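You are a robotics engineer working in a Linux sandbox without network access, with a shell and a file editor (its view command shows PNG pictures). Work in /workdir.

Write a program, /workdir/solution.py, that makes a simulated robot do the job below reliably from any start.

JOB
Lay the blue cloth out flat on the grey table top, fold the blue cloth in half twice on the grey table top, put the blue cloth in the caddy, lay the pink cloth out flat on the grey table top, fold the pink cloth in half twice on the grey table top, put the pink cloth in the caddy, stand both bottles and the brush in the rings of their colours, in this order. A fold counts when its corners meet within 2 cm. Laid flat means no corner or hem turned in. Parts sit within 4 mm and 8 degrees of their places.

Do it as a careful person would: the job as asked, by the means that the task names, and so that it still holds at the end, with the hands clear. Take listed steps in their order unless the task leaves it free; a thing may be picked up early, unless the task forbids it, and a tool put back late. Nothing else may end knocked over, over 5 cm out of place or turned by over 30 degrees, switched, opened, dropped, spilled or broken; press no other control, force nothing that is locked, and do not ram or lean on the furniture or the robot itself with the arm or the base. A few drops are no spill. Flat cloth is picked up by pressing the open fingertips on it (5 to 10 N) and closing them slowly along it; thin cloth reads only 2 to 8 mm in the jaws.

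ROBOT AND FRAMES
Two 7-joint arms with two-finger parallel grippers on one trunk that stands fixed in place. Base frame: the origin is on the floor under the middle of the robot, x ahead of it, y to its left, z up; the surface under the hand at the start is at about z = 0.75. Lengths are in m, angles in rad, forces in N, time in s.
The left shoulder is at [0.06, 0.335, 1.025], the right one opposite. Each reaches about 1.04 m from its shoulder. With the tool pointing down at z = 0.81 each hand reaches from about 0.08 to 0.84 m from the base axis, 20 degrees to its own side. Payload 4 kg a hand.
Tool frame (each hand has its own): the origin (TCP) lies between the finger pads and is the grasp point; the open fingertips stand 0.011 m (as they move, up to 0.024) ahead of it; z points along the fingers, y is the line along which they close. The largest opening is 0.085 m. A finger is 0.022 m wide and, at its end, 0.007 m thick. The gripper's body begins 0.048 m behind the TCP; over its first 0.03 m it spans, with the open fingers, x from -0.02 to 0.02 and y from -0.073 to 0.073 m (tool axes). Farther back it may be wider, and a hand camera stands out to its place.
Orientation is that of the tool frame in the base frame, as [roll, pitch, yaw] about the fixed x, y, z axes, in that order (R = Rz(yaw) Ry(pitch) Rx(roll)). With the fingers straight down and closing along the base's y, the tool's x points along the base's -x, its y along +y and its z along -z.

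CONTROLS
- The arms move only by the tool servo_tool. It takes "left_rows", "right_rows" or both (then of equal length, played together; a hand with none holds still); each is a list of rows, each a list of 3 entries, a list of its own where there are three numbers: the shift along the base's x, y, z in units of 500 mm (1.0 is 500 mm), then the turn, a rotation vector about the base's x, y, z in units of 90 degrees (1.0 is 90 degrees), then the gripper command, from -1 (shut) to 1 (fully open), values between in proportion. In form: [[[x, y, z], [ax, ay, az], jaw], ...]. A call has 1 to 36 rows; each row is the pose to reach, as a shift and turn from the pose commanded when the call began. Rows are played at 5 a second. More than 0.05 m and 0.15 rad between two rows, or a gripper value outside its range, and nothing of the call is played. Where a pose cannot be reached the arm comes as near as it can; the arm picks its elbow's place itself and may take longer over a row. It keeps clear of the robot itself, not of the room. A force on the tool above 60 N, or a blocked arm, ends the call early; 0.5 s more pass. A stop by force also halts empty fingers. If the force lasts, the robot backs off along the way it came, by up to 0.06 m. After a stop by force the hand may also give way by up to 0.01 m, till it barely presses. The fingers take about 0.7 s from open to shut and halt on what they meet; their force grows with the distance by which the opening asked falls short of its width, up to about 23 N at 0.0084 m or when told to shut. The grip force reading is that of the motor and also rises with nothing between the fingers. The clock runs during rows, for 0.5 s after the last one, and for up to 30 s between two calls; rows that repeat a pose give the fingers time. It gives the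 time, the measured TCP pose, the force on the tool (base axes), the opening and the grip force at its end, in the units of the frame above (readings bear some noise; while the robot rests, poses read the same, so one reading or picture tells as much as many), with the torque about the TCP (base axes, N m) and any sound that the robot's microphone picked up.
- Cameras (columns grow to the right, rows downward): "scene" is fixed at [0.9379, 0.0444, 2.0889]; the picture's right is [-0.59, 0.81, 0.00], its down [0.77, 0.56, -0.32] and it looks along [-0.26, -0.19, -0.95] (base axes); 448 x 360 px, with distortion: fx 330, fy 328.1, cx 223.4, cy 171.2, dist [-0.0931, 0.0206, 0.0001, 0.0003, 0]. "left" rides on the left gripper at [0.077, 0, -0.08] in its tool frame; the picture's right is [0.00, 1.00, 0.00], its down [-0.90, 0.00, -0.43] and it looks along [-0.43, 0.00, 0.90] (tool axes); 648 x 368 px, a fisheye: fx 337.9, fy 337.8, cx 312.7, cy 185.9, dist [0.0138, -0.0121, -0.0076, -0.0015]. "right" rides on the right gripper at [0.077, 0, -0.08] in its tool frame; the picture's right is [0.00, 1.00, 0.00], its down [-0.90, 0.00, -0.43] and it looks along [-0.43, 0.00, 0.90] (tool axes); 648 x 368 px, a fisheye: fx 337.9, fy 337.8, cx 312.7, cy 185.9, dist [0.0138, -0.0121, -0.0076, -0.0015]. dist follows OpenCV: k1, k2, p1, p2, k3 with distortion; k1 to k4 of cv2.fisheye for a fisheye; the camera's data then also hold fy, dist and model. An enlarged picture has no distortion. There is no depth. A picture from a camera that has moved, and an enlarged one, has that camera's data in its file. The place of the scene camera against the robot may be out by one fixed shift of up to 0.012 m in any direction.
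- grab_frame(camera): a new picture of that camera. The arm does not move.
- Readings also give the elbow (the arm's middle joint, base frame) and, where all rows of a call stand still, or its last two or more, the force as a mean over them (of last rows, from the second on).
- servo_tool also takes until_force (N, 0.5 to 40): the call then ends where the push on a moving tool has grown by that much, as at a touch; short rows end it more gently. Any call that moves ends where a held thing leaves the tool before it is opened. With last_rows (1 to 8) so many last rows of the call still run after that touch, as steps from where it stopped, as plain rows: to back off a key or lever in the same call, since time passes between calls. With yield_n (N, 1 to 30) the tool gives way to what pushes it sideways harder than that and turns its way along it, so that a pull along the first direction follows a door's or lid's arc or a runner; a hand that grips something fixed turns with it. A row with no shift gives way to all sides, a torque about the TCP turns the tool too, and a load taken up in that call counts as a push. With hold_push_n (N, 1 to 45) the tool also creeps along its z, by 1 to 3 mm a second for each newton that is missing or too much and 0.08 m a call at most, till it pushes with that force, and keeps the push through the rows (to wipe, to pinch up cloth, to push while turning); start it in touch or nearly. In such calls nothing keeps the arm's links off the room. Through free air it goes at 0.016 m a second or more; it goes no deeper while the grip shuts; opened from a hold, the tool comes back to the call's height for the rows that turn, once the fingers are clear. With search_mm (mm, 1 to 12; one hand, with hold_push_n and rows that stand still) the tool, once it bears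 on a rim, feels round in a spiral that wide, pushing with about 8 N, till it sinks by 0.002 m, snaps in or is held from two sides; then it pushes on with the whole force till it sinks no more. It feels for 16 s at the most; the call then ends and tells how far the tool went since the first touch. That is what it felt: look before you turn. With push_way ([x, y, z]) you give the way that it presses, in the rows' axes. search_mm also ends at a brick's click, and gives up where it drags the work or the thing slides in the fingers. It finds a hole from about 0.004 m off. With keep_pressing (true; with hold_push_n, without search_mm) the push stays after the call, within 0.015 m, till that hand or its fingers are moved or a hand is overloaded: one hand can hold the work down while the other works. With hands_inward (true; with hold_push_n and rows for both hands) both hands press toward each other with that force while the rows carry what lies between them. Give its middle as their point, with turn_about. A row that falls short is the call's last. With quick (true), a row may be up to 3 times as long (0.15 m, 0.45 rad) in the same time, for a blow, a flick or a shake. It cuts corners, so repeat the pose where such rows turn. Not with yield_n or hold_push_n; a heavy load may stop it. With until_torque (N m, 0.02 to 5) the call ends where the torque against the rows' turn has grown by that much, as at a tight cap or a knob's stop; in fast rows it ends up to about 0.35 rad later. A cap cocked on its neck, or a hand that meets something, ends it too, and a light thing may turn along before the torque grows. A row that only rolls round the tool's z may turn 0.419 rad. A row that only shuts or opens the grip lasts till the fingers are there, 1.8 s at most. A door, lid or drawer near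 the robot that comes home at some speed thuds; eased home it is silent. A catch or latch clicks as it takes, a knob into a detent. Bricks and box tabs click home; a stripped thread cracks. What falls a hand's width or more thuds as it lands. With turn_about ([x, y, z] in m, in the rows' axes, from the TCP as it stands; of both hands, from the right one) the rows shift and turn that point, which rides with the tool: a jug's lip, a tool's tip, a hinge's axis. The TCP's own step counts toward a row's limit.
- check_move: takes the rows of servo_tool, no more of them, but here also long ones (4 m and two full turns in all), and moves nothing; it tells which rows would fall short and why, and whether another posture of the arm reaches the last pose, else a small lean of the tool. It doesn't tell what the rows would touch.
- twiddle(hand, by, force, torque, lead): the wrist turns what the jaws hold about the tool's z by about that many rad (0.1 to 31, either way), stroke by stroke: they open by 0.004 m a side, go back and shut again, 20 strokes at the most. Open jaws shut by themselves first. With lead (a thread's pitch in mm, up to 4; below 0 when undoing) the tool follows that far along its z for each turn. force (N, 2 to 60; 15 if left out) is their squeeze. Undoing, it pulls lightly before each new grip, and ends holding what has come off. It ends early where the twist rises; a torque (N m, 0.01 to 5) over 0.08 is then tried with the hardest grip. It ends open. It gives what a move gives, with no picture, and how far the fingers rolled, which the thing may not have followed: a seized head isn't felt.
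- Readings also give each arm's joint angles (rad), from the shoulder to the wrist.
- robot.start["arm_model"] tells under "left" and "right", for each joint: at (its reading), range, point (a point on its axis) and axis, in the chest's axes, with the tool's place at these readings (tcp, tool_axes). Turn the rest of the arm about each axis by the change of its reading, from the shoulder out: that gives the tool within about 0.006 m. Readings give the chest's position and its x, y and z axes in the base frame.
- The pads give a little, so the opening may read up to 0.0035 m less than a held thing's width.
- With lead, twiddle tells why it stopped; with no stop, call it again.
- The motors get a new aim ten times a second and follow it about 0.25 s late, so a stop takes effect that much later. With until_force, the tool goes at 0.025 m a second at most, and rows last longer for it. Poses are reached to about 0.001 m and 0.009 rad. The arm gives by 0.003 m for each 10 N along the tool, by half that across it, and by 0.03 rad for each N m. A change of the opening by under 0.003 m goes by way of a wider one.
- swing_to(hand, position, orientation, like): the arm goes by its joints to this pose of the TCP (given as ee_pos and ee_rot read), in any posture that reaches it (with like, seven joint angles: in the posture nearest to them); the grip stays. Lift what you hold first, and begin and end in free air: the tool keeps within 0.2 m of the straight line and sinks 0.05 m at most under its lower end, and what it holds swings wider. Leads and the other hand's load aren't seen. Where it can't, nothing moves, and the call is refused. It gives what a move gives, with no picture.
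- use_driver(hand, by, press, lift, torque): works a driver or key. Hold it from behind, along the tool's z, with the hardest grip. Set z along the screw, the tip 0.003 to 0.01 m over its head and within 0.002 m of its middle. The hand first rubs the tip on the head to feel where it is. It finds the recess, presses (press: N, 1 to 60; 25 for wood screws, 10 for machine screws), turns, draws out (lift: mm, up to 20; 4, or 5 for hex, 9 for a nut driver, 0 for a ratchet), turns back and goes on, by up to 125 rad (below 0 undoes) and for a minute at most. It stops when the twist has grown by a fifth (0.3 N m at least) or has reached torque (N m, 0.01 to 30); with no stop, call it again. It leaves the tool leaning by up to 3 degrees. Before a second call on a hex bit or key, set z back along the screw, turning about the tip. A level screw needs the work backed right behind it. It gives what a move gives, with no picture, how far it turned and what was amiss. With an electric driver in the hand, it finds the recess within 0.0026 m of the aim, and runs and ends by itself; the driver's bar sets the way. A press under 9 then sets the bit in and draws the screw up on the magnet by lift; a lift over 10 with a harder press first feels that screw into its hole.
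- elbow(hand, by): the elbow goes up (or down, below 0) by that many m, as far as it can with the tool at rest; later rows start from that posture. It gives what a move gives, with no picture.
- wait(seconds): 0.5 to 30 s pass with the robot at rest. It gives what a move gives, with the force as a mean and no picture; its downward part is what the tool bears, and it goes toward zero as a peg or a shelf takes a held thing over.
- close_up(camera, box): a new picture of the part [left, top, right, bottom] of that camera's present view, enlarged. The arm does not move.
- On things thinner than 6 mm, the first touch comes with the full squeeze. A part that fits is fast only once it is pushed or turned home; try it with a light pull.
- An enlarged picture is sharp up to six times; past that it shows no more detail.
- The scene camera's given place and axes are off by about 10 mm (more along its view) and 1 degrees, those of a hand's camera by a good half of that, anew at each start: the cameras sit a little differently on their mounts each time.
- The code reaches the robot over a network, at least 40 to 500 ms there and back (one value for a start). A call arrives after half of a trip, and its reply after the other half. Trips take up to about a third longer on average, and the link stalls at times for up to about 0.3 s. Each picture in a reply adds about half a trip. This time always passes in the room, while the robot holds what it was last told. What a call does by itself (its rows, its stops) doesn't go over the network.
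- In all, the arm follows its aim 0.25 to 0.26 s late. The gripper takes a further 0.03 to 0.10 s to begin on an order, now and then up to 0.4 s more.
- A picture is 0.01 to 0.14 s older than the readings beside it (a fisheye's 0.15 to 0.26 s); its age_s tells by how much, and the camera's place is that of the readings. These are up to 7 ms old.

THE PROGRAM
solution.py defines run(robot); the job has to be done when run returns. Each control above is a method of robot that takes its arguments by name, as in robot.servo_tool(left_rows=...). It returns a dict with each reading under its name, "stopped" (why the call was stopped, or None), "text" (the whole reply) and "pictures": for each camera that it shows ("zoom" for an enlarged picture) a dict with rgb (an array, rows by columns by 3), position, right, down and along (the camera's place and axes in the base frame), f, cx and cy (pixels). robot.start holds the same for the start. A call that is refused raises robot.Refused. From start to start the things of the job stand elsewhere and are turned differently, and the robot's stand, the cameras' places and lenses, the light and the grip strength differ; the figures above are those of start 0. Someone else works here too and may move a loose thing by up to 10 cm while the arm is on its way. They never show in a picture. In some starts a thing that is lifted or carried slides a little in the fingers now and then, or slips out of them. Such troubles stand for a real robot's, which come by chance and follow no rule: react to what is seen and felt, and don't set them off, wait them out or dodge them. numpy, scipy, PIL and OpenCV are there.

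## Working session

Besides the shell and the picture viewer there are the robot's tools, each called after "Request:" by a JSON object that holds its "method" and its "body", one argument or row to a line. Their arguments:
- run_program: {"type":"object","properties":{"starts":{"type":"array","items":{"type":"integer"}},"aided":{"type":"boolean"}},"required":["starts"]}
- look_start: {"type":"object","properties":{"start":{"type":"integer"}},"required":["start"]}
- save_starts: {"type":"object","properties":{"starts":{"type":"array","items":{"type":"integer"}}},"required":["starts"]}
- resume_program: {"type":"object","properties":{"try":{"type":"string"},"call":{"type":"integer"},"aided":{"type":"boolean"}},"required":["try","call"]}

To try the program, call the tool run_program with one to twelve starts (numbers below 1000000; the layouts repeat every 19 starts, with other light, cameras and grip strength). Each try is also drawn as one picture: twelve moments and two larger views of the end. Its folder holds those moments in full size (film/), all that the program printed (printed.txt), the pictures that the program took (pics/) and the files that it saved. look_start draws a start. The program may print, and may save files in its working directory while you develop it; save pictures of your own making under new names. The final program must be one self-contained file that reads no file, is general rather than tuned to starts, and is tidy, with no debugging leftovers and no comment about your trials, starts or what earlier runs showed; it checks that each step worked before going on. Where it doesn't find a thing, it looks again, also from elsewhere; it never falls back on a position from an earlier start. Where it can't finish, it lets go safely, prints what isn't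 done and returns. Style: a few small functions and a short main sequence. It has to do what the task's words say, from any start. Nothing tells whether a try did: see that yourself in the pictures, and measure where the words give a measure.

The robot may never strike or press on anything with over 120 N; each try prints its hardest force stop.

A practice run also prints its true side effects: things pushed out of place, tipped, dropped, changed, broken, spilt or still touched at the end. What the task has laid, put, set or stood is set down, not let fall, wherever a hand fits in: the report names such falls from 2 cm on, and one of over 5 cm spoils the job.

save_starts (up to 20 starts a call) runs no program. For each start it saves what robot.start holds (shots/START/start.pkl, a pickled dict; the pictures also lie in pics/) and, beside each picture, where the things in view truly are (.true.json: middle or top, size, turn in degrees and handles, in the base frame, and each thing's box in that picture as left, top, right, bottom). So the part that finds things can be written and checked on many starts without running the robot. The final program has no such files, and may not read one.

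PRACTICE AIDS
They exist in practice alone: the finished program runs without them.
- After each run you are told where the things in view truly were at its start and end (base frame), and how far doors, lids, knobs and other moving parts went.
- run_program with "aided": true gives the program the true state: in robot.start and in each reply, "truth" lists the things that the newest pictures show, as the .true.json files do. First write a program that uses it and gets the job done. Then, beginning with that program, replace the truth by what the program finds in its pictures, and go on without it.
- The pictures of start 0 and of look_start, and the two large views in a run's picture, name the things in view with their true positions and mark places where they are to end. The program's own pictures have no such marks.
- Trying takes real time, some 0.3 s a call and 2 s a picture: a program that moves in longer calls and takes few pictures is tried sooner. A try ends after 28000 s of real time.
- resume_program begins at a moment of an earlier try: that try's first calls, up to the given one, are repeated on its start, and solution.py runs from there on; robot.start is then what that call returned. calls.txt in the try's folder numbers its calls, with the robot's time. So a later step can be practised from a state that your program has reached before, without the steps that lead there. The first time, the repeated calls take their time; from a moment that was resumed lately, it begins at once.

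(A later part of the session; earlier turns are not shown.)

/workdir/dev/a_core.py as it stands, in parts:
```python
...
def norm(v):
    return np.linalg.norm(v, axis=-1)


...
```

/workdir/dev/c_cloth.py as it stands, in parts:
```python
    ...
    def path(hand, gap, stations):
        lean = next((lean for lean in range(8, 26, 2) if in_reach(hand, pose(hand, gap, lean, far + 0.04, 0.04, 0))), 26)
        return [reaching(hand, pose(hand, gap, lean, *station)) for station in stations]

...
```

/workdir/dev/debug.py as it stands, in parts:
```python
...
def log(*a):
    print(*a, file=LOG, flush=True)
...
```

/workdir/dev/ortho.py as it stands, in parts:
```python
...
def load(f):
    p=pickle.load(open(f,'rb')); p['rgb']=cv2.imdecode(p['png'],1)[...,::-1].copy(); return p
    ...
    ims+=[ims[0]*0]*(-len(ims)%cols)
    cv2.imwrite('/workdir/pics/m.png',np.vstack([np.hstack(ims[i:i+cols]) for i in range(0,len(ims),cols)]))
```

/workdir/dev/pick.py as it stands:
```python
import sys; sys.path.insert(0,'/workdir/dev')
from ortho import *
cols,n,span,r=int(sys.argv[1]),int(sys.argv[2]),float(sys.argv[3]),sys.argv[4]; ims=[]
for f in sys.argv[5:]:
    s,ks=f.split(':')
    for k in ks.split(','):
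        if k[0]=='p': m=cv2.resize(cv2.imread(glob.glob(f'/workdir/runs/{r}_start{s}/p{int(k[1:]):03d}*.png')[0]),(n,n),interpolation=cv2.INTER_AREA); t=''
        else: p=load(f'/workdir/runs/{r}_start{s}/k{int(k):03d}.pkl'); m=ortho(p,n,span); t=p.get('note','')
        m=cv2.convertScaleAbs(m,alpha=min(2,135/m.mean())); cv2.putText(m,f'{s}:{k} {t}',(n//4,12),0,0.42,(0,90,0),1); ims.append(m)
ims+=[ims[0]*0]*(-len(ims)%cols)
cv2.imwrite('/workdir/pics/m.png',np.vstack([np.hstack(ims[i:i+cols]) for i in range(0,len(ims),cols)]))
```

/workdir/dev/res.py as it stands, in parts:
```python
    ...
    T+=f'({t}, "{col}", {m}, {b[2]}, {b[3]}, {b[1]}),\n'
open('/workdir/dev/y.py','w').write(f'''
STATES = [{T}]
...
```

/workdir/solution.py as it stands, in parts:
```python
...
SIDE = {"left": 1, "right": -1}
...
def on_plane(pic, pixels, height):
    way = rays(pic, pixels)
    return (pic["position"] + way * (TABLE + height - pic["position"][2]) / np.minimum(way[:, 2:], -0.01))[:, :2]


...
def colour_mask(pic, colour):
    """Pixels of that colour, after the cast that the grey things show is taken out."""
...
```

```bash
cd /workdir; cat > dev/land.py <<'E'
import sys,re,glob,numpy as np
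P=r'\[\[[^\[\]]*\], \[[^\[\]]*\], \[[^\[\]]*\], \[[^\[\]]*\]\]'
R={}; f=lambda v:','.join('%.0f'%x for x in v).replace('-0','0'); O=[]
for n in sys.argv[1:]:
  for d in sorted(glob.glob(f'/workdir/runs/{n}*')):
    pk=None;tip={};seen={};v='0';tilt={};looks=0
    for l in open(d+'/log.txt'):
        w=l.split()
        if 'NOTE variant' in l: v=w[2]
        if len(w)>8 and w[3]=='carry_edge': tip[w[4]]=np.array(list(map(float,w[5:8])))*1000
        if len(w)>8 and w[3]=='gather' and float(w[11])>0: tilt[w[4]]=w[9]
        if l.startswith('CORNER'): seen[w[1]]=np.array(eval(l[l.index('['):]))*1000; looks+=1
        m=re.findall(P,l) if l.startswith(('SEEN','NOTE peek')) else None
        c=np.array(eval(m[-1]))*1000 if m else None
        if l.startswith('NOTE peek'): pk=c
        if l.startswith('SEEN'):
            if pk is not None and c is not None and seen and prev is not None:
                kind='F1' if float(w[6])>.4 else 'F2'; mv=pk[:,0]-prev[:,0]>70; s_=''
                for h in (('left','right') if kind=='F1' else ('right',)):
                    s=np.array([1,1 if h=='left' else -1,1]); mine=[i for i in range(4) if kind=='F2' or abs(pk[i,1]-tip[h][1])<100]
                    sp=max(np.linalg.norm(c[i]-c[j]) for i in mine for j in mine)
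                    s_+=f' |{sp:.0f}| t{tilt[h]}'; R.setdefault(kind+' v'+v+' spread',[]).append([sp,sp>16])
                    for i in mine:
                        if mv[i]: s_+=f' c{i} z{prev[i,2]-750:.0f} h{f((pk[i]-tip[h])*s)}>{f((c[i]-[*tip[h][:2],750])*s)}'; R.setdefault(kind+' v'+v,[]).append((c[i]-tip[h])*s)
                    for i in mine:
                        if not mv[i]: s_+=f' b{f(((c[i]-tip[h])*s)[:2])}'
                O.append(f'{kind} v{v} {d.split("start")[-1]}:{int(w[1][1:])} L{looks//2}{s_}')
            pk=None;tip={};prev=c;seen={};looks=0
print('\n'.join(sorted(O)))
for k in sorted(R): print(k,np.mean(R[k],0)[:2].round(1),np.std(R[k],0)[:2].round(1),end='; ')
E
python3 dev/land.py 078
```

```text
F1 v0 0:157 L2 |4| t15 c2 z-2 h0,18,8>14,17,4 b18,17 |6| t15 c3 z15 h-1,17,12>14,19,2 b20,21
F1 v0 11:120 L2 |20| t15 c3 z1 h0,6,1>4,5,9 b20,13 |7| t15 c2 z-1 h0,22,-1>13,24,6 b19,23
F1 v0 16:147 L2 |15| t15 c1 z-3 h0,7,-3>16,13,16 b23,15 |24| t15 c0 z0 h1,21,8>34,14,18 b19,22
F1 v0 1:137 L3 |8| t15 c1 z6 h2,18,14>39,18,7 b43,14 |1| t15 c2 z-2 h-2,18,9>15,18,2 b15,18
F1 v0 3:34 L3 |12| t15 c3 z-4 h0,10,19>34,15,3 b23,18 |14| t15 c0 z4 h1,18,8>31,15,2 b19,20
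F1 v0 4:37 L2 |14| t15 c2 z-4 h0,12,8>28,11,12 b21,17 |4| t15 c3 z-2 h2,19,13>23,21,3 b19,22
F1 v0 5:142 L2 |10| t10 c2 z6 h0,15,5>10,18,8 b17,15 |6| t15 c1 z-4 h0,13,17>23,18,2 b21,24
F1 v0 6:39 L2 |14| t15 c2 z0 h0,18,14>33,15,1 b19,16 |9| t15 c1 z-2 h-1,20,13>30,15,1 b21,17
F1 v0 7:34 L3 |8| t10 c0 z11 h1,16,1>17,14,2 b25,16 |4| t14 c1 z4 h-2,22,14>19,24,1 b17,28
F1 v0 9:51 L3 |7| t15 c1 z-5 h1,7,18>33,13,7 b35,16 |3| t15 c0 z-4 h-1,22,11>16,25,4 b17,22
F1 v1 0:40 L2 |8| t27 c3 z-5 h0,16,12>14,18,5 b19,13 |8| t26 c0 z4 h9,21,11>25,27,3 b18,26
F1 v1 15:32 L2 |4| t17 c0 z5 h-2,18,10>13,18,4 b17,18 |6| t28 c1 z-1 h1,12,13>19,18,3 b20,24
F1 v1 16:37 L2 |7| t20 c0 z3 h-1,20,10>19,20,4 b21,13 |18| t28 c1 z-6 h-1,16,0>20,14,12 b18,28
F1 v1 1:31 L2 |6| t17 c1 z1 h1,15,17>33,19,6 b30,15 |23| t16 c2 z-4 h-1,19,9>42,15,3 b20,19
F1 v1 2:35 L3 |2| t10 c3 z9 h0,15,7>18,14,2 b18,16 |29| t14 c0 z9 h1,12,12>44,6,1 b21,23
F1 v1 3:70 L3 |7| t17 c3 z5 h2,19,12>17,18,1 b24,17 |2| t28 c2 z-2 h-1,21,8>17,23,2 b18,22
F1 v1 4:69 L2 |10| t18 c2 z-1 h-3,13,11>23,17,12 b20,16 |7| t17 c1 z6 h1,20,15>19,22,8 b19,23
F1 v1 5:33 L2 |2| t10 c0 z11 h1,18,11>18,19,5 b19,18 |6| t23 c1 z-4 h-1,18,12>16,20,5 b19,24
F1 v1 6:73 L2 |6| t28 c2 z8 h0,18,10>16,17,4 b19,12 |2| t28 c3 z6 h1,19,15>17,20,4 b19,20
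F1 v1 7:77 L3 |20| t10 c0 z3 h0,15,3>3,7,18 b19,16 |31| t15 c1 z-2 h1,16,0>28,7,29 b28,21
F1 v1 9:102 L2 |12| t26 c1 z7 h0,19,12>12,19,1 b22,13 |3| t25 c2 z0 h0,22,11>18,22,1 b18,19
F1 v2 0:72 L2 |27| t15 c0 z-2 h-2,28,18>40,21,7 b18,35 |10| t15 c1 z8 h-9,33,14>19,36,13 b19,42
F1 v2 11:33 L2 |10| t15 c0 z11 h3,39,10>13,38,6 b18,34 |9| t15 c1 z-2 h-13,34,10>26,36,9 b19,42
F1 v2 15:66 L2 |14| t15 c3 z2 h-19,20,4>22,29,13 b19,36 |18| t15 c0 z-4 h7,39,10>27,37,15 b19,45
F1 v2 16:74 L2 |12| t15 c0 z9 h10,42,4>13,46,3 b20,36 |9| t15 c3 z-4 h-8,30,15>19,32,12 b18,40
F1 v2 1:66 L2 |9| t15 c3 z13 h6,26,13>34,34,5 b43,33 |4| t15 c0 z0 h2,36,14>24,35,13 b22,38
F1 v2 3:103 L2 |11| t15 c1 z1 h-24,19,14>11,42,6 b19,36 |18| t15 c2 z-4 h0,36,6>19,33,15 b18,45
F1 v2 5:75 L3 |26| t11 c3 z-2 h-13,28,17>6,35,20 b24,37 |5| t15 c2 z4 h3,34,13>25,36,5 b20,38
F1 v2 6:109 L3 |20| t15 c1 z-5 h-14,27,-4>23,30,17 b32,38 |9| t15 c0 z1 h-3,43,13>18,43,10 b15,43
F1 v2 7:113 L2 |17| t10 c1 z3 h0,19,13>23,22,3 b17,38 |13| t14 c2 z2 h-4,37,6>32,37,5 b20,41
F1 v2 9:135 L3 |13| t15 c1 z-1 h1,25,14>30,24,6 b28,37 |12| t15 c0 z-3 h-4,41,-11>13,40,12 b15,43
F1 v3 0:112 L2 |13| t28 c1 z9 h7,19,-12>6,32,3 b18,36 |12| t28 c2 z0 h-2,42,14>21,40,12 b18,44
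F1 v3 11:79 L2 |5| t23 c2 z1 h3,37,10>15,38,7 b19,35 |9| t22 c3 z13 h-25,25,15>11,42,8 b19,42
F1 v3 15:120 L3 |18| t20 c1 z-2 h-12,26,-3>22,29,19 b27,35 |22| t28 c2 z0 h-11,21,20>34,32,12 b15,36
F1 v3 16:112 L3 |7| t23 c0 z1 h8,39,7>20,40,1 b18,33 |32| t28 c3 z-11 h-11,16,12>20,22,21 b20,47
F1 v3 1:100 L2 |7| t24 c2 z5 h6,35,7>11,36,2 b18,38 |4| t24 c1 z-1 h4,40,15>16,42,3 b18,45
F1 v3 3:143 L2 |13| t20 c0 z1 h1,37,13>20,35,14 b20,37 |1| t28 c3 z0 h3,38,22>23,41,10 b24,40
F1 v3 5:109 L2 |11| t11 c2 z3 h3,45,8>12,44,9 b17,36 |10| t24 c3 z12 h5,30,17>23,33,1 b20,43
F1 v3 6:144 L3 |15| t28 c1 z10 h6,37,-3>6,40,1 b19,36 |10| t28 c2 z17 h16,28,3>21,34,1 b17,43
F1 v3 9:32 L3 |8| t28 c0 z3 h2,40,0>11,39,1 b15,32 |24| t28 c1 z-14 h-24,21,-6>46,30,8 b34,49
F2 v0 0:167 L2 |9| t15 c0 z-2 h-1,21,9>24,25,7 c3 z0 h0,13,11>28,17,5 b24,24 b24,20
F2 v0 11:130 L2 |19| t15 c1 z0 h-1,10,-4>14,11,12 c2 z5 h-1,18,9>28,19,2 b26,21 b16,5
F2 v0 16:157 L2 |32| t15 c0 z8 h3,32,1>19,31,18 c3 z-2 h0,3,9>30,2,9 b23,17 b25,23
F2 v0 1:147 L2 |21| t15 c2 z1 h-2,21,4>19,24,4 c3 z0 h-2,16,-5>5,18,6 b23,22 b26,17
F2 v0 3:44 L2 |125| t15 c0 z-2 h-2,13,19>30,19,14 c1 z1 h-57,-71,8>-50,-76,20 b26,11 b22,25
F2 v0 4:47 L2 |12| t15 c0 z2 h3,8,5>27,14,8 c3 z2 h2,21,10>32,22,1 b29,16 b24,25
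F2 v0 5:152 L2 |10| t15 c0 z1 h-1,19,8>24,20,7 c1 z2 h-1,19,11>28,23,4 b29,14 b26,20
F2 v0 6:51 L2 |14| t15 c0 z0 h-1,16,9>22,18,12 c1 z1 h-1,19,11>27,22,5 b25,23 b30,10
F2 v0 7:44 L2 |10| t14 c1 z1 h-1,19,8>33,21,2 c2 z-3 h-2,19,3>31,17,9 b24,17 b26,20
F2 v0 9:61 L2 |12| t15 c0 z4 h-1,25,13>25,26,2 c3 z3 h-2,25,10>17,28,4 b22,20 b25,20
F2 v1 0:50 L2 |8| t28 c0 z-1 h-2,23,10>29,25,5 c1 z0 h-2,18,10>23,21,7 b25,23 b29,18
F2 v1 15:42 L2 |8| t28 c1 z1 h0,19,8>28,22,5 c2 z-1 h-1,21,9>25,24,6 b25,17 b25,21
F2 v1 16:47 L2 |23| t28 c1 z12 h-1,20,10>28,20,1 c2 z-2 h-1,5,10>30,3,5 b25,22 b19,23
F2 v1 1:41 L2 |18| t24 c2 z1 h3,21,-6>21,25,5 c3 z9 h-1,6,10>23,7,4 b19,22 b23,25
F2 v1 2:47 L3 |132| t15 c0 z1 h-6,17,-1>20,25,19 c1 z-5 h-44,-85,-8>-39,-89,12 b18,29 b17,29
F2 v1 3:80 L2 |12| t28 c1 z-2 h-2,23,9>21,25,7 c2 z1 h-2,22,9>28,24,4 b25,22 b26,15
F2 v1 4:79 L2 |20| t24 c0 z-5 h-11,21,8>17,27,17 c1 z3 h9,21,11>23,30,1 b25,24 b24,18
F2 v1 5:43 L2 |9| t23 c1 z5 h-1,15,9>28,17,3 c2 z-4 h-2,18,7>23,19,10 b26,21 b25,23
F2 v1 6:83 L2 |11| t28 c0 z3 h-2,24,10>25,25,7 c3 z4 h-1,21,10>29,21,2 b19,26 b24,23
F2 v1 7:88 L2 |35| t14 c1 z15 h7,28,-17>6,31,1 c2 z-1 h-26,0,43>24,23,24 b19,-1 b24,24
F2 v1 9:112 L2 |15| t28 c2 z1 h-1,21,10>26,22,2 c3 z0 h-2,22,7>21,23,4 b24,22 b30,12
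F2 v2 0:82 L2 |39| t15 c1 z6 h1,33,8>21,39,3 c2 z-2 h-13,29,4>11,39,14 b22,35 b35,11
F2 v2 11:43 L2 |15| t15 c1 z10 h1,35,12>23,37,2 c2 z5 h-5,31,12>21,34,9 b30,25 b24,37
F2 v2 15:78 L3 |23| t15 c0 z14 h-9,30,10>17,38,18 c1 z-5 h-9,21,8>15,26,16 b10,41 b1,43
F2 v2 16:84 L2 |19| t15 c2 z6 h-2,31,9>30,31,9 c3 z12 h14,19,8>31,32,1 b25,36 b16,43
F2 v2 1:76 L2 |15| t15 c0 z9 h2,32,12>30,32,6 c1 z8 h-4,31,13>20,36,6 b25,32 b28,24
F2 v2 3:113 L2 |14| t15 c2 z15 h11,26,7>25,28,1 c3 z0 h-3,28,10>22,29,13 b23,35 b28,27
F2 v2 5:85 L2 |13| t15 c1 z4 h-2,23,11>31,24,8 c2 z3 h-2,29,10>32,30,8 b25,33 b31,25
F2 v2 6:119 L2 |20| t15 c0 z10 h2,35,9>26,35,5 c3 z0 h-11,27,10>15,34,18 b20,31 b25,33
F2 v2 7:125 L3 |37| t14 c2 z5 h8,35,12>26,40,21 c3 z3 h-1,12,9>28,13,10 b19,38 b6,41
F2 v2 9:145 L2 |24| t15 c0 z10 h7,28,14>30,25,12 c3 z-2 h-9,28,11>20,25,21 b11,37 b24,35
F2 v3 0:122 L2 |27| t28 c2 z12 h-1,34,9>25,35,14 c3 z-6 h-5,29,10>18,33,25 b26,35 b25,21
F2 v3 11:89 L2 |31| t23 c0 z4 h-2,31,13>27,33,13 c3 z8 h-1,21,23>54,28,3 b24,36 b28,32
F2 v3 15:132 L3 |30| t28 c2 z12 h3,30,11>28,37,7 c3 z-1 h-2,12,7>29,10,13 b20,36 b20,36
F2 v3 16:122 L2 |13| t28 c2 z2 h-6,32,4>15,37,9 c3 z21 h9,37,4>20,41,1 b26,35 b19,32
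F2 v3 1:110 L2 |11| t24 c0 z1 h-3,24,-7>16,28,7 c1 z3 h1,25,10>27,27,4 b23,25 b25,31
F2 v3 3:153 L2 |10| t28 c2 z10 h0,34,11>23,32,10 c3 z11 h0,27,14>28,29,8 b23,34 b26,35
F2 v3 5:119 L2 |20| t23 c0 z0 h-8,29,7>29,29,15 c3 z1 h-3,32,9>30,33,15 b19,40 b28,34
F2 v3 6:156 L2 |20| t28 c2 z0 h-5,31,6>25,24,21 c3 z-6 h-3,24,9>20,21,17 b24,35 b27,23
F1 v0 [22.3 16.6] [9.6 4.6]; F1 v0 spread [9.6 0.1] [5.7 0.3]; F1 v1 [20.5 17.3] [9.1 5.1]; F1 v1 spread [10.   0.2] [8.4 0.4]; F1 v2 [21.8 34.3] [8.2 6.4]; F1 v2 spread [13.4  0.3] [5.9 0.5]; F1 v3 [18.8 36.1] [9.5 5.5]; F1 v3 spread [12.4  0.2] [7.4 0.4]; F2 v0 [20.6 15. ] [17.5 21.8]; F2 v0 spread [26.5  0.4] [33.5  0.5]; F2 v1 [20.9 16.8] [14.  23.9]; F2 v1 spread [26.4  0.5] [34.1  0.5]; F2 v2 [23.7 31.4] [6.  6.5]; F2 v2 spread [21.9  0.6] [8.8 0.5]; F2 v3 [25.9 29.8] [8.6 7.1]; F2 v3 spread [20.3  0.6] [7.8 0.5]; 
```

```bash
cd /workdir; cat > dev/tg.py <<'E'
import sys; sys.path.insert(0,'/workdir/dev')
from ortho import *
# tg.py run tag cols px crop start:k{l|r} ... (k = index of the following SEEN picture)
r,tag,cols,n=sys.argv[1],sys.argv[2],int(sys.argv[3]),int(sys.argv[4]); L,T,R,B=map(float,sys.argv[5].split(',')); ims=[]
for f in sys.argv[6:]:
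    s,k=f.split(':'); h=k[-1]; k=int(k[:-1])
    for j in range(k,k-8,-1):
        p=load(f'/workdir/runs/{r}_start{s}/k{j:03d}.pkl')
        if p.get('tag')==tag and p['camera'][0]==h: break
    m=p['rgb'][...,::-1]; H,W=m.shape[:2]
    if h=='r': m=m[:,::-1]
    m=m[int(T*H):int(B*H),int(L*W):int(R*W)]; m=cv2.resize(m,(n,int(n*m.shape[0]/m.shape[1])),interpolation=cv2.INTER_AREA)
    m=cv2.convertScaleAbs(m,alpha=min(2,135/m.mean())); cv2.putText(m,f,(3,14),0,0.5,(0,255,0),1); ims.append(m)
ims+=[ims[0]*0]*(-len(ims)%cols)
cv2.imwrite('/workdir/pics/m.png',np.vstack([np.hstack(ims[i:i+cols]) for i in range(0,len(ims),cols)]))
E
python3 dev/tg.py 078 held 3 520 0,0.35,0.68,0.8 0:157l 0:157r 15:32l 15:32r 6:73l 6:73r 3:34l 3:34r 6:39l 6:39r 1:31l 1:31r 2:35r 1:137l 16:147r
```

```text
(no output)
```

View /workdir/pics/m.png

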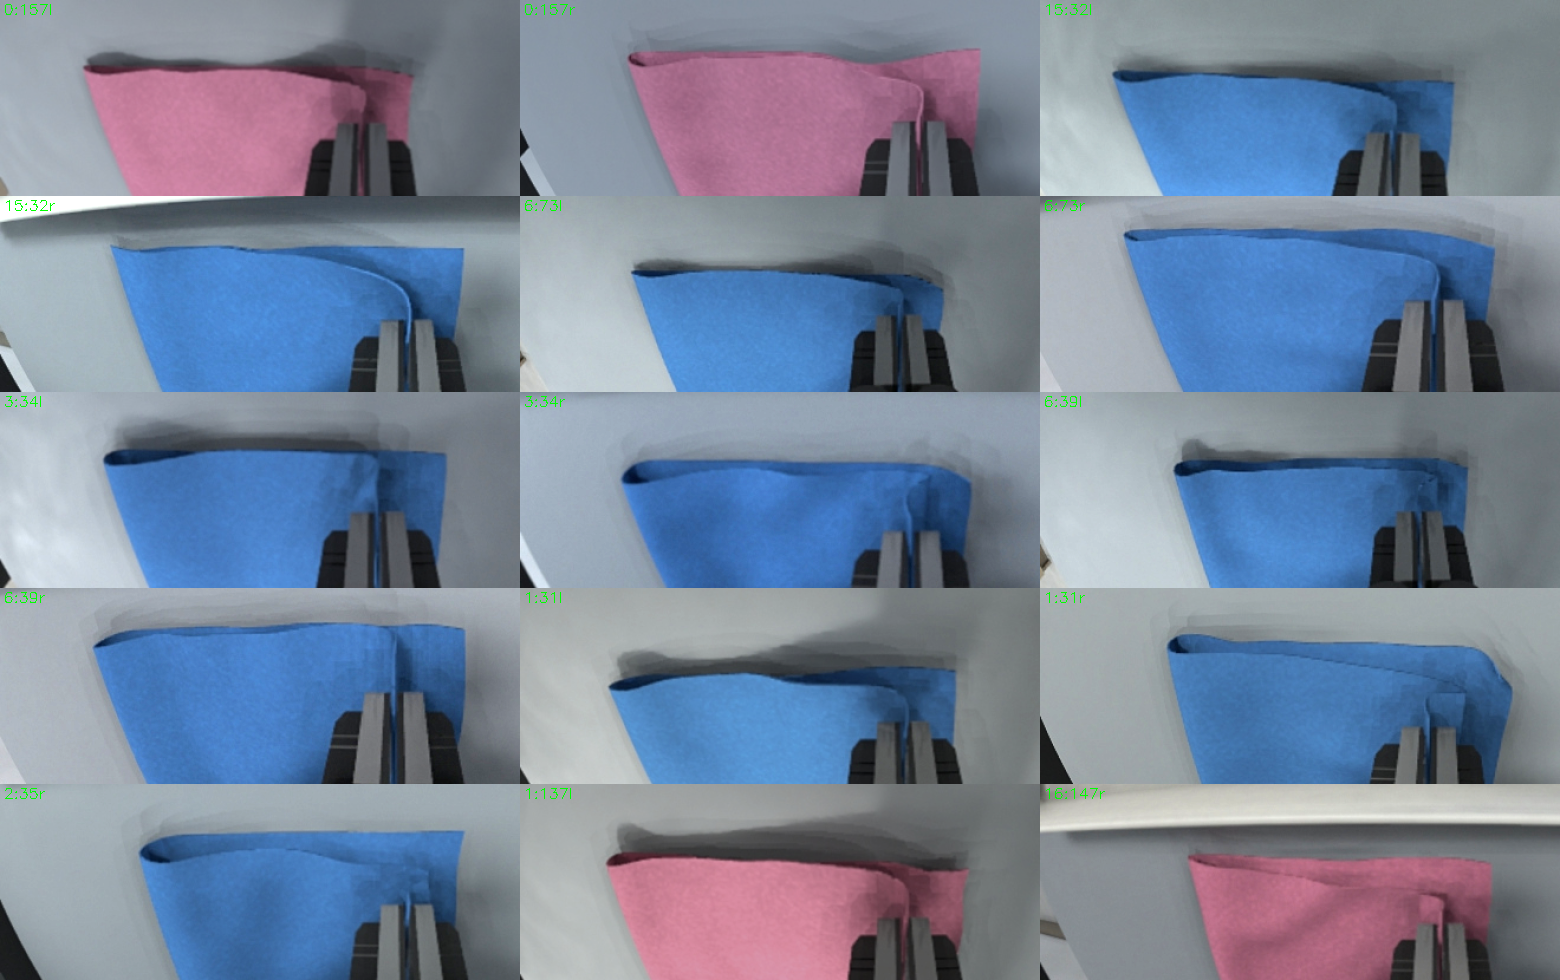

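```bash
cd /workdir; cat > dev/pred.py <<'E'
import sys; sys.path.insert(0,'/workdir/dev'); sys.path.insert(0,'/workdir')
from ortho import *
import os; os.chdir('/tmp')
from solution import *
D={'F1':[],'F2':[]}
for d in sorted(glob.glob(f'/workdir/runs/{sys.argv[1]}*')):
    fs=sorted(glob.glob(d+'/k*.pkl')); M=[pickle.load(open(f,'rb')) for f in fs]
    for k,p in enumerate(M):
        if p.get('tag')!='held': continue
        p=load(fs[k]); h=p['camera']; nxt=next(j for j in range(k,len(M)) if 'centre' in M[j])
        tr=lambda q:np.array([t for t in q['truth'] if t['name']==p['colour']+' cloth'][0]['own_corners'])
        prv=next(j for j in range(k,0,-1) if 'centre' in M[j]); a,c=tr(M[prv]),tr(M[nxt]); mv=c[:,0]-a[:,0]>0.07
        kind='F1' if np.ptp(c[:,1])>0.18 else 'F2'
        if kind=='F2' and h=='left': continue
        mine=np.abs(c[:,1]-p['tip'][1])<0.1
        if not (mine&mv).any() or not (mine&~mv).any(): continue
        err=1000*(c[mine&mv,0].mean()-c[mine&~mv,0].mean())
        rim=np.argwhere(cv2.morphologyEx(cv2.medianBlur(colour_mask(p,p['colour']),3),cv2.MORPH_GRADIENT,np.ones((2,2))))
        pts=on_plane(p,rim[:,::-1],0.003); pts=pts[np.abs(pts[:,1]-p['tip'][1])<0.07]; pts=pts[np.abs(pts[:,0]-p['tip'][0]+0.04)<0.11]
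        def tip(w): o=pts@w; return pts[o>o.max()-0.001].mean(0)
        far,near=tip([1,SIDE[h]]),tip([-1,SIDE[h]])
        D[kind].append((1000*(far[0]-near[0]),1000*(far[0]-p['tip'][0]),err,1000*(c[mine&mv,2].max()-.75),f'{d.split("start")[-1]}:{nxt}{h[0]}'))
for kind,v in D.items():
    print(kind,' '.join('%s[%.0f %.0f %.0f z%.0f]'%(x[4],*x[:4]) for x in sorted(v)))
    A=np.array([x[:4] for x in v]); A=A[(A[:,3]<14)&(abs(A[:,2])<30)]; co=np.polyfit(A[:,0],A[:,2],1); print(co,-co[1]/co[0],A[:,2].std(),(A[:,2]-np.polyval(co,A[:,0])).std())
E
python3 dev/pred.py 078
```

```text
F1 7:77l[108 14 -16 z18] 7:77r[113 26 0 z29] 7:113r[114 20 12 z5] 0:72l[115 19 22 z7] 1:31r[116 18 22 z3] 2:35r[116 18 23 z1] 16:147r[117 17 15 z18] 6:39l[117 19 14 z1] 4:37l[118 20 7 z12] 15:120r[118 13 19 z12] 9:32r[119 34 12 z8] 7:113l[119 17 6 z3] 1:66r[121 17 2 z13] 4:69l[123 20 3 z12] 15:66r[123 19 8 z15] 16:37r[123 16 2 z12] 3:34l[123 21 11 z3] 5:75r[124 18 5 z5] 3:143r[125 20 -1 z10] 11:33l[125 18 -5 z6] 3:34r[125 17 12 z2] 4:69r[125 18 0 z8] 0:40r[126 19 7 z3] 9:135r[126 15 -2 z12] 7:34l[126 23 -8 z2] 16:147l[127 22 -7 z16] 11:79l[127 19 -4 z7] 6:109l[127 32 -9 z17] 5:142r[127 20 2 z2] 16:112r[127 19 0 z21] 6:73l[128 17 -3 z4] 9:51r[128 17 -1 z4] 16:37l[128 20 -2 z4] 5:33l[128 17 -1 z5] 0:72r[128 20 0 z13] 5:109r[128 18 3 z1] 11:120l[129 19 -16 z9] 5:33r[129 19 -3 z5] 11:120r[129 18 -6 z6] 4:37r[129 16 4 z3] 11:79r[129 18 -8 z8] 15:120l[129 30 -5 z19] 0:157r[129 19 -6 z2] 3:143l[129 17 0 z14] 16:74l[130 18 -7 z3] 3:70r[130 18 -1 z2] 15:32r[130 18 -1 z3] 9:51l[130 33 -2 z7] 5:109l[130 19 -5 z9] 6:144r[130 18 4 z1] 7:34r[130 18 2 z1] 9:32l[130 14 -4 z1] 3:103l[130 17 -8 z6] 6:144l[130 20 -13 z1] 6:73r[131 18 -2 z4] 11:33r[131 19 7 z9] 5:142l[131 18 -7 z8] 0:157l[131 18 -4 z4] 2:35l[131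 18 0 z2] 1:100l[131 17 -7 z2] 9:102r[131 19 0 z1] 15:66l[131 19 3 z13] 0:112l[131 18 -12 z3] 15:32l[132 19 -4 z4] 5:75l[132 22 -18 z20] 9:135l[132 26 2 z6] 16:74r[132 18 1 z12] 6:39r[132 19 9 z1] 16:112l[132 17 2 z1] 6:109r[132 15 3 z10] 0:112r[133 15 3 z12] 0:40l[133 20 -5 z5] 1:100r[134 18 -2 z3] 1:137r[134 18 0 z2] 3:70l[134 21 -7 z1] 3:103r[135 16 1 z15] 1:31l[136 19 3 z6] 9:102l[137 21 -10 z1] 1:137l[137 23 -4 z7] 1:66l[138 25 -9 z5]
[ -1.02018202 131.17844103] 128.58336905100748 7.970039466058319 5.748281511964806
F2 2:47r[110 16 -27 z19] 0:82r[117 23 -12 z14] 15:78r[121 12 11 z18] 4:47r[122 21 3 z8] 7:44r[123 26 7 z9] 16:157r[125 24 0 z18] 3:44r[125 24 -34 z20] 6:51r[125 24 -3 z12] 7:125r[125 18 15 z21] 4:79r[126 25 -5 z17] 15:132r[126 20 8 z13] 9:112r[126 24 -4 z4] 5:152r[127 24 -2 z7] 0:122r[129 25 -4 z25] 5:85r[129 23 3 z8] 16:122r[130 25 -5 z9] 7:88r[131 26 -7 z24] 6:156r[131 23 -3 z21] 0:50r[131 24 -1 z7] 16:47r[132 26 7 z5] 11:130r[132 24 0 z12] 15:42r[132 24 1 z6] 9:61r[132 25 -3 z4] 1:76r[132 24 -1 z6] 3:80r[133 25 -1 z7] 3:153r[133 26 1 z10] 5:43r[133 25 0 z10] 9:145r[134 24 8 z21] 16:84r[134 23 10 z9] 0:167r[134 23 2 z7] 11:43r[135 24 -5 z9] 1:147r[135 21 -13 z6] 3:113r[135 23 -2 z13] 5:119r[136 26 6 z15] 1:41r[137 23 1 z5] 11:89r[137 25 14 z13] 6:83r[138 26 6 z7] 6:119r[140 24 -2 z18] 1:110r[140 25 -2 z7]
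[-0.05738742  8.46428849] 147.4937998732027 5.4402687129073986 5.433975265338727
```

```bash
cd /workdir; python3 dev/pick.py 5 300 0.32 078 3:34,35,44 2:35,36,47 4:79,83,84 0:86,87 1:80,81 9:65,66; grep -A14 "SEEN k035" runs/078_start3/log.txt | cut -c1-200; grep -h -A1 "gather.*NOTOK" runs/078_start*/log.txt | grep TEXT | cut -c1-260 | sort | uniq -c
```

```text
SEEN k035 #158 t=334 blue cover 0.52 [[261, 133, 274, 133], [4, 2, 3, 3], 3] [[0.344, -0.041, 0.748], [0.337, -0.029, 0.751], [0.602, -0.035, 0.751], [0.599, -0.049, 0.754]] 0.5 0.764
NOTE jut 5 1 hid 0
   #159 t=338 w497 travel left 0.341 0.073 0.777 272 15 -9 0.034 miss 2 w 0.034 F [0.2, -0.5, -0.4] q 0.9 0.5 0.2 2.4 0.3 -0.0 -2.7 elb 0.17  
   #159 t=338 w497 travel right 0.344 -0.019 0.777 -268 15 10 0.034 miss 3 w 0.0334 F [0.1, -0.1, -0.6] q 1.0 0.5 0.2 2.3 -0.0 0.1 -2.4 elb -0.15  
   #160 t=339 w499 gather left 0.341 0.073 0.749 272 15 -9 0.034 miss 2 w 0.034 F [-0.1, 1.0, 0.0] q 1.0 0.6 0.2 2.4 0.2 -0.1 -2.6 elb 0.14  
   #160 t=339 w499 gather right 0.344 -0.019 0.749 -268 15 10 0.034 miss 1 w 0.0334 F [-0.1, -0.7, -0.3] q 1.0 0.6 0.2 2.3 -0.1 -0.0 -2.4 elb -0.13  
   #161 t=351 w523 gather left 0.357 0.074 0.754 272 0 -10 0.000 miss 2 w 0.0022 F [-1.6, -0.2, 9.4] q 0.3 0.6 -0.4 2.1 0.2 0.3 -2.4 elb 0.25  
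   #161 t=351 w523 gather right 0.360 -0.019 0.754 -268 -0 10 0.000 miss 4 w 0.0016 F [-1.4, -0.6, 9.6] q 0.6 0.7 -0.2 2.0 -0.1 0.4 -2.2 elb -0.20  
   #162 t=352 w526 gather left 0.369 0.074 0.774 272 0 -10 0.000 miss 5 w 0.0022 F [1.0, -0.5, -0.8] q 0.3 0.6 -0.4 2.1 0.2 0.4 -2.4 elb 0.27  
   #162 t=352 w526 gather right 0.372 -0.018 0.774 -268 -0 10 0.000 miss 6 w 0.0016 F [0.6, 1.0, 0.3] q 0.5 0.6 -0.2 2.0 -0.1 0.4 -2.2 elb -0.20  
gather (, {left: ([0.3408, 0.0734, 0.7475, 271.9036, 15.3139, -9.1942, 0.0338], [0.3408, 0.0734, 0.7475, 271.9036, 15.3139, -9.1942, 0.0338], [0.3422, 0.0735, 0.7479, 271.9036, 15.3139, -9.1942, 0.030
WIDTHS [0.0022, 0.0016]
   #163 t=355 w534 carry_edge left 0.565 0.071 0.798 266 -1 -10 0.000 miss 2 w 0.0022 F [0.1, -2.7, 0.2] q 0.1 0.9 -0.4 1.4 0.2 0.9 -2.1 elb 0.30  
   #163 t=355 w534 carry_edge right 0.559 -0.021 0.798 -274 1 10 0.000 miss 1 w 0.0016 F [1.2, 2.1, 0.6] q 0.4 0.8 -0.2 1.4 -0.1 0.8 -2.1 elb -0.22  
   #165 pic 36 left
      1      TEXT left joints allow a turn about the tool's z of: [0.349, -1.571] | right joints allow a turn about the tool's z of: [1.745, -1.222] | stopped in row 8 (right hand): the held thing left the tool; the commanded pose is now the measured one
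      1      TEXT left joints allow a turn about the tool's z of: [0.698, -1.745] | right joints allow a turn about the tool's z of: [1.745, -2.618] | stopped in row 8 (right hand): the held thing left the tool; the commanded pose is now the measured one
      1      TEXT left joints allow a turn about the tool's z of: [0.873, -1.745] | right joints allow a turn about the tool's z of: [1.745, -4.014] | stopped in row 8 (right hand): the held thing left the tool; the commanded pose is now the measured one
      1      TEXT left joints allow a turn about the tool's z of: [5.934, -1.745] | right joints allow a turn about the tool's z of: [1.571, -5.585] | stopped in row 2 (right hand): the held thing left the tool; the commanded pose is now the measured one
      1      TEXT left joints allow a turn about the tool's z of: [5.934, -2.269] | right joints allow a turn about the tool's z of: [1.571, -4.538] | stopped in row 9 (right hand): the held thing left the tool; the commanded pose is now the measured one
      1      TEXT left joints allow a turn about the tool's z of: [6.283, -1.745] | right joints allow a turn about the tool's z of: [1.92, -6.283] | stopped in row 20 (left hand): the held thing left the tool; the commanded pose is now the measured one
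      1      TEXT left joints allow a turn about the tool's z of: [6.283, -1.92] | right joints allow a turn about the tool's z of: [1.745, -6.283] | stopped in row 20 (left hand): the held thing left the tool; the commanded pose is now the measured one
      1      TEXT left joints allow a turn about the tool's z of: [6.283, -1.92] | right joints allow a turn about the tool's z of: [1.745, -6.283] | stopped in row 20 (right hand): the held thing left the tool; the commanded pose is now the measured one
      1      TEXT left joints allow a turn about the tool's z of: [6.283, -1.92] | right joints allow a turn about the tool's z of: [1.92, -6.283] | the left forearm leant on something, up to 22 N | stopped in row 19 (right hand): the held thing left the tool; the com
      1      TEXT left joints allow a turn about the tool's z of: [6.283, -2.094] | right joints allow a turn about the tool's z of: [1.745, -6.283] | stopped in row 16 (right hand): the held thing left the tool; the commanded pose is now the measured one
      2      TEXT left joints allow a turn about the tool's z of: [6.283, -2.094] | right joints allow a turn about the tool's z of: [1.745, -6.283] | stopped in row 18 (left hand): the held thing left the tool; the commanded pose is now the measured one
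      1      TEXT left joints allow a turn about the tool's z of: [6.283, -2.094] | right joints allow a turn about the tool's z of: [1.745, -6.283] | the left forearm leant on something, up to 16 N | stopped in row 18 (left hand): the held thing left the tool; the co
      1      TEXT left joints allow a turn about the tool's z of: [6.283, -2.094] | right joints allow a turn about the tool's z of: [1.92, -6.283] | stopped in row 15 (left hand): the held thing left the tool; the commanded pose is now the measured one
      1      TEXT left joints allow a turn about the tool's z of: [6.283, -2.094] | right joints allow a turn about the tool's z of: [1.92, -6.283] | stopped in row 17 (right hand): the held thing left the tool; the commanded pose is now the measured one
      1      TEXT left joints allow a turn about the tool's z of: [6.283, -2.094] | right joints allow a turn about the tool's z of: [2.094, -6.283] | stopped in row 12 (left hand): the held thing left the tool; the commanded pose is now the measured one
      1      TEXT left joints allow a turn about the tool's z of: [6.283, -2.443] | right joints allow a turn about the tool's z of: [1.92, -6.283] | stopped in row 13 (left hand): the held thing left the tool; the commanded pose is now the measured one
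      1      TEXT right joints allow a turn about the tool's z of: [1.92, -4.014] | stopped in row 12 (right hand): the held thing left the tool; the commanded pose is now the measured one
      1      TEXT right joints allow a turn about the tool's z of: [2.094, -4.014] | stopped in row 2 (right hand): the held thing left the tool; the commanded pose is now the measured one
      1      TEXT right joints allow a turn about the tool's z of: [2.269, -3.84] | stopped in row 11 (right hand): the held thing left the tool; the commanded pose is now the measured one
      1      TEXT right joints allow a turn about the tool's z of: [2.269, -3.84] | stopped in row 13 (right hand): the held thing left the tool; the commanded pose is now the measured one
      1      TEXT right joints allow a turn about the tool's z of: [4.538, -3.142] | stopped in row 20 (right hand): the held thing left the tool; the commanded pose is now the measured one
      1      TEXT right joints allow a turn about the tool's z of: [4.538, -3.491] | stopped in row 22 (right hand): the held thing left the tool; the commanded pose is now the measured one
```

View /workdir/pics/m.png

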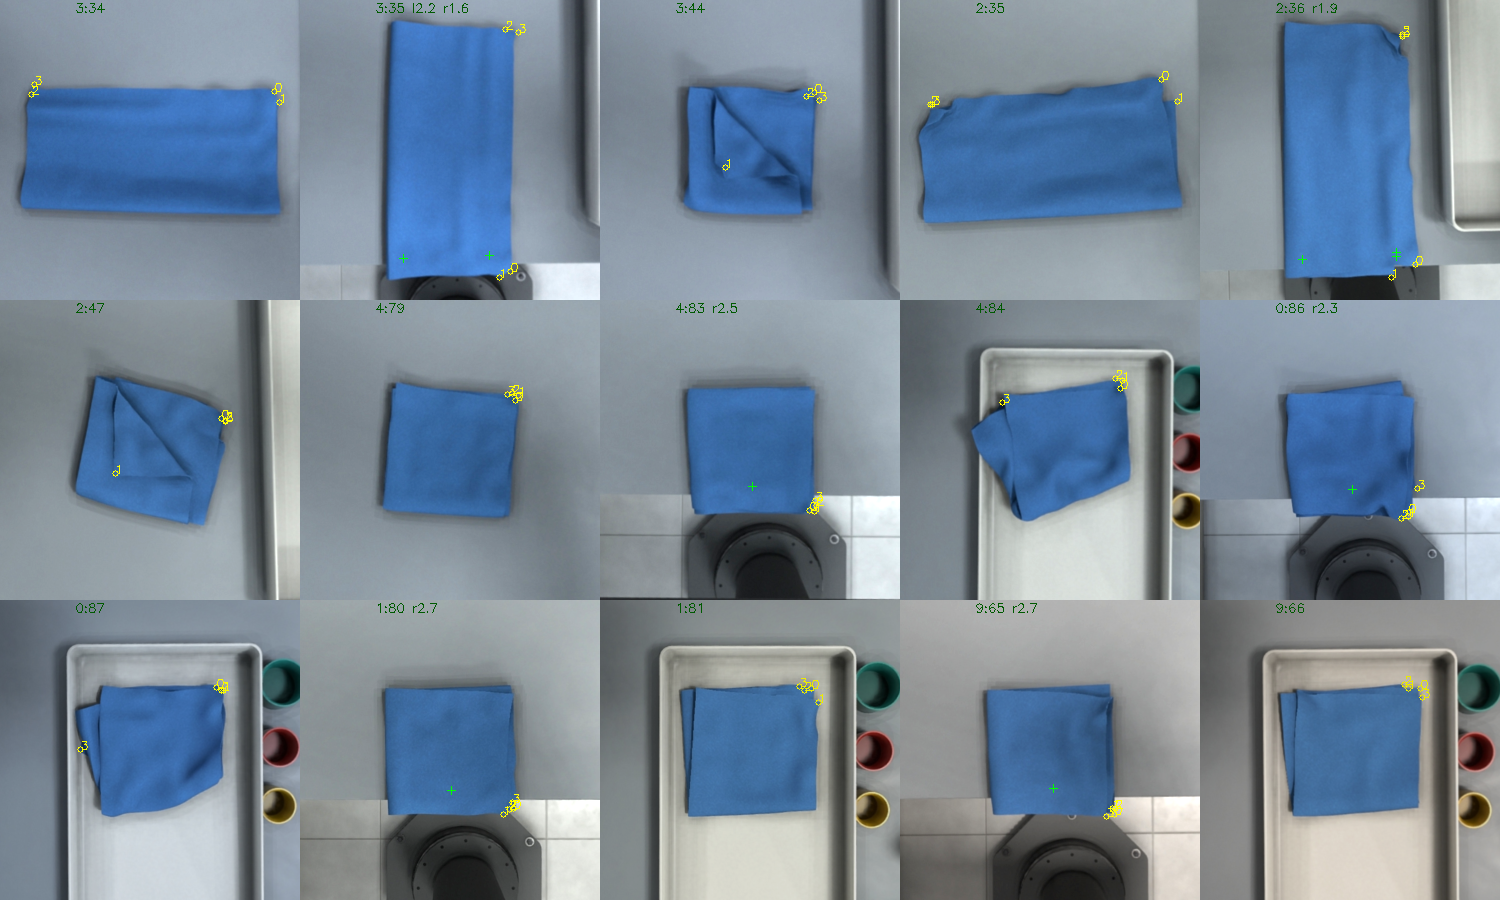

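```bash
cd /workdir; python3 - <<'E'
import glob,re,collections
for r in ('074','077','078'):
  D=collections.defaultdict(list)
  for d in sorted(glob.glob(f'runs/{r}_*')):
    L=[l.split() for l in open(d+'/log.txt') if ' gather right' in l]
    for a,b in zip(L,L[1:]):
        if 0<float(a[11])<0.045 and float(b[11])==0: D[(abs(float(a[8]))>180,round(float(a[9])/5)*5)].append(int(b[1][2:])-int(a[1][2:]))
  for k in sorted(D): print(r,k,sorted(collections.Counter(D[k]).items()))
E
grep -B3 "leant" runs/078_start*/log.txt | cut -c1-200 | head -40; grep -l leant runs/07[48]*/printed.txt; python3 -c "
import pickle;s=pickle.load(open('shots/0/start.pkl','rb'));print([(j['range']) for j in s['arm_model']['left']['joints']] if 'joints' in s['arm_model']['left'] else s['arm_model']['left'])"
```

```text
074 (False, 25) [(2, 1), (3, 3), (4, 13), (5, 5)]
074 (True, 15) [(3, 7), (4, 68), (5, 9)]
077 (True, 15) [(6, 1)]
078 (False, 25) [(3, 3), (5, 5), (6, 8), (7, 1), (11, 1)]
078 (True, 15) [(5, 6), (6, 15), (7, 1), (9, 2), (10, 14), (11, 11), (12, 3), (14, 3), (15, 12), (16, 5), (19, 2), (20, 8)]
078 (True, 20) [(5, 1), (15, 1)]
078 (True, 25) [(2, 1), (5, 4), (6, 6), (10, 1), (11, 3), (14, 2), (15, 4), (16, 1)]
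078 (True, 30) [(3, 4), (4, 4), (5, 1), (10, 6), (11, 6), (12, 1), (13, 1), (14, 2), (15, 11), (16, 1)]
runs/078_start11/log.txt-   #347 t=805 w1431 gather right 0.299 -0.076 0.745 -270 24 2 0.032 miss 1 w 0.0318 F [-0.3, 0.0, -0.2] q 1.6 0.7 0.6 2.5 0.2 -0.2 -3.0 elb -0.05  
runs/078_start11/log.txt-   #348 t=810 w1442 gather left 0.314 0.096 0.752 270 -0 -2 0.000 miss 4 w 0.0119 F [-0.9, 0.3, 1.5] q 0.5 0.6 -0.2 2.2 0.4 0.3 -2.7 elb 0.22 NOTOK in row 19 (right hand): the
runs/078_start11/log.txt-   #348 t=810 w1442 gather right 0.314 -0.076 0.752 -270 0 2 0.000 miss 5 w 0.0132 F [-0.6, 0.0, 1.4] q 0.6 0.6 -0.2 2.2 0.3 0.4 -2.6 elb -0.20 NOTOK in row 19 (right hand): t
runs/078_start11/log.txt:     TEXT left joints allow a turn about the tool's z of: [6.283, -1.92] | right joints allow a turn about the tool's z of: [1.92, -6.283] | the left forearm leant on somethin
--
runs/078_start15/log.txt-   #435 t=991 w1733 gather right 0.352 -0.048 0.744 -270 28 2 0.031 miss 1 w 0.0309 F [0.1, 0.6, -0.1] q 1.5 0.8 0.6 2.4 -0.1 -0.1 -2.6 elb -0.04  
runs/078_start15/log.txt-   #436 t=996 w1745 gather left 0.365 0.130 0.752 270 0 -2 0.000 miss 4 w 0.0146 F [-0.7, 0.3, 1.6] q 0.3 0.6 -0.3 2.2 0.5 0.4 -2.6 elb 0.26 NOTOK in row 18 (left hand): the h
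runs/078_start15/log.txt-   #436 t=996 w1745 gather right 0.366 -0.048 0.752 -270 -0 2 0.000 miss 4 w 0.0151 F [-0.2, -0.4, 0.3] q 0.7 0.6 0.0 2.0 -0.1 0.5 -2.3 elb -0.17 NOTOK in row 18 (left hand): 
runs/078_start15/log.txt:     TEXT left joints allow a turn about the tool's z of: [6.283, -2.094] | right joints allow a turn about the tool's z of: [1.745, -6.283] | the left forearm leant on someth
--
runs/078_start6/log.txt-see_cloth (, pink, [0.6991, 0.4846], left) -> arr
runs/078_start6/log.txt-SEEN k091 #429 t=944 pink cover 0.22 [[228, 119, 76, 118], [9, 9, 1, 2], 30] [[0.776, 0.492, 0.751], [0.83, 0.416, 0.755], [0.668, 0.407, 0.783], [0.738, 0.472, 0.783]] 0.22 0.
runs/078_start6/log.txt-   #430 t=946 w1607 travel left 0.644 0.436 0.780 205 0 0 0.050 miss 57 w 0.0501 F [0.5, -0.3, -0.4] q -0.6 1.1 -1.0 1.2 0.9 1.3 -0.8 elb 0.54 NOTOK in row 5 (left hand): the a
runs/078_start6/log.txt:     TEXT left joints allow a turn about the tool's z of: [4.014, -3.316] | the left upper arm leant on something, up to 66 N | hardest press of base, trunk or arm so far: 60 N
{'at': [0.02862, 0.53372, -0.58172, 1.31476, 0.28885, 1.37637, 2.53998], 'range': [[-3.05433, 3.05433], [-2.19911, 2.19911], [-3.05433, 3.05433], [0.03491, 2.53073], [-3.05433, 3.05433], [-2.04204, 2.04204], [-3.05433, 3.05433]], 'point': [[0.06, 0.33, -0.1284], [0.0602, 0.3354, 0.0], [0.1673, 0.3387, 0.1811], [0.2712, 0.3304, 0.364], [0.4367, 0.2095, 0.3255], [0.5223, 0.1506, 0.3051], [0.5222, 0.1504, 0.1376]], 'axis': [[0.0, 0.0, -1.0], [0.0285, 0.9996, 0.0], [0.5086, -0.0145, 0.8609], [0.4967, 0.8216, -0.2796], [0.8092, -0.5549, -0.1932], [0.5656, 0.8247, -0.0001], [0.0, -0.0002, -1.0]], 'slides': [False, False, False, False, False, False, False], 'tcp': [0.5222, 0.1504, -0.0044], 'tool_axes': [[-1.0, -0.0005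, 0.0], [-0.0005, 1.0, -0.0002], [0.0, -0.0002, -1.0]]}
```

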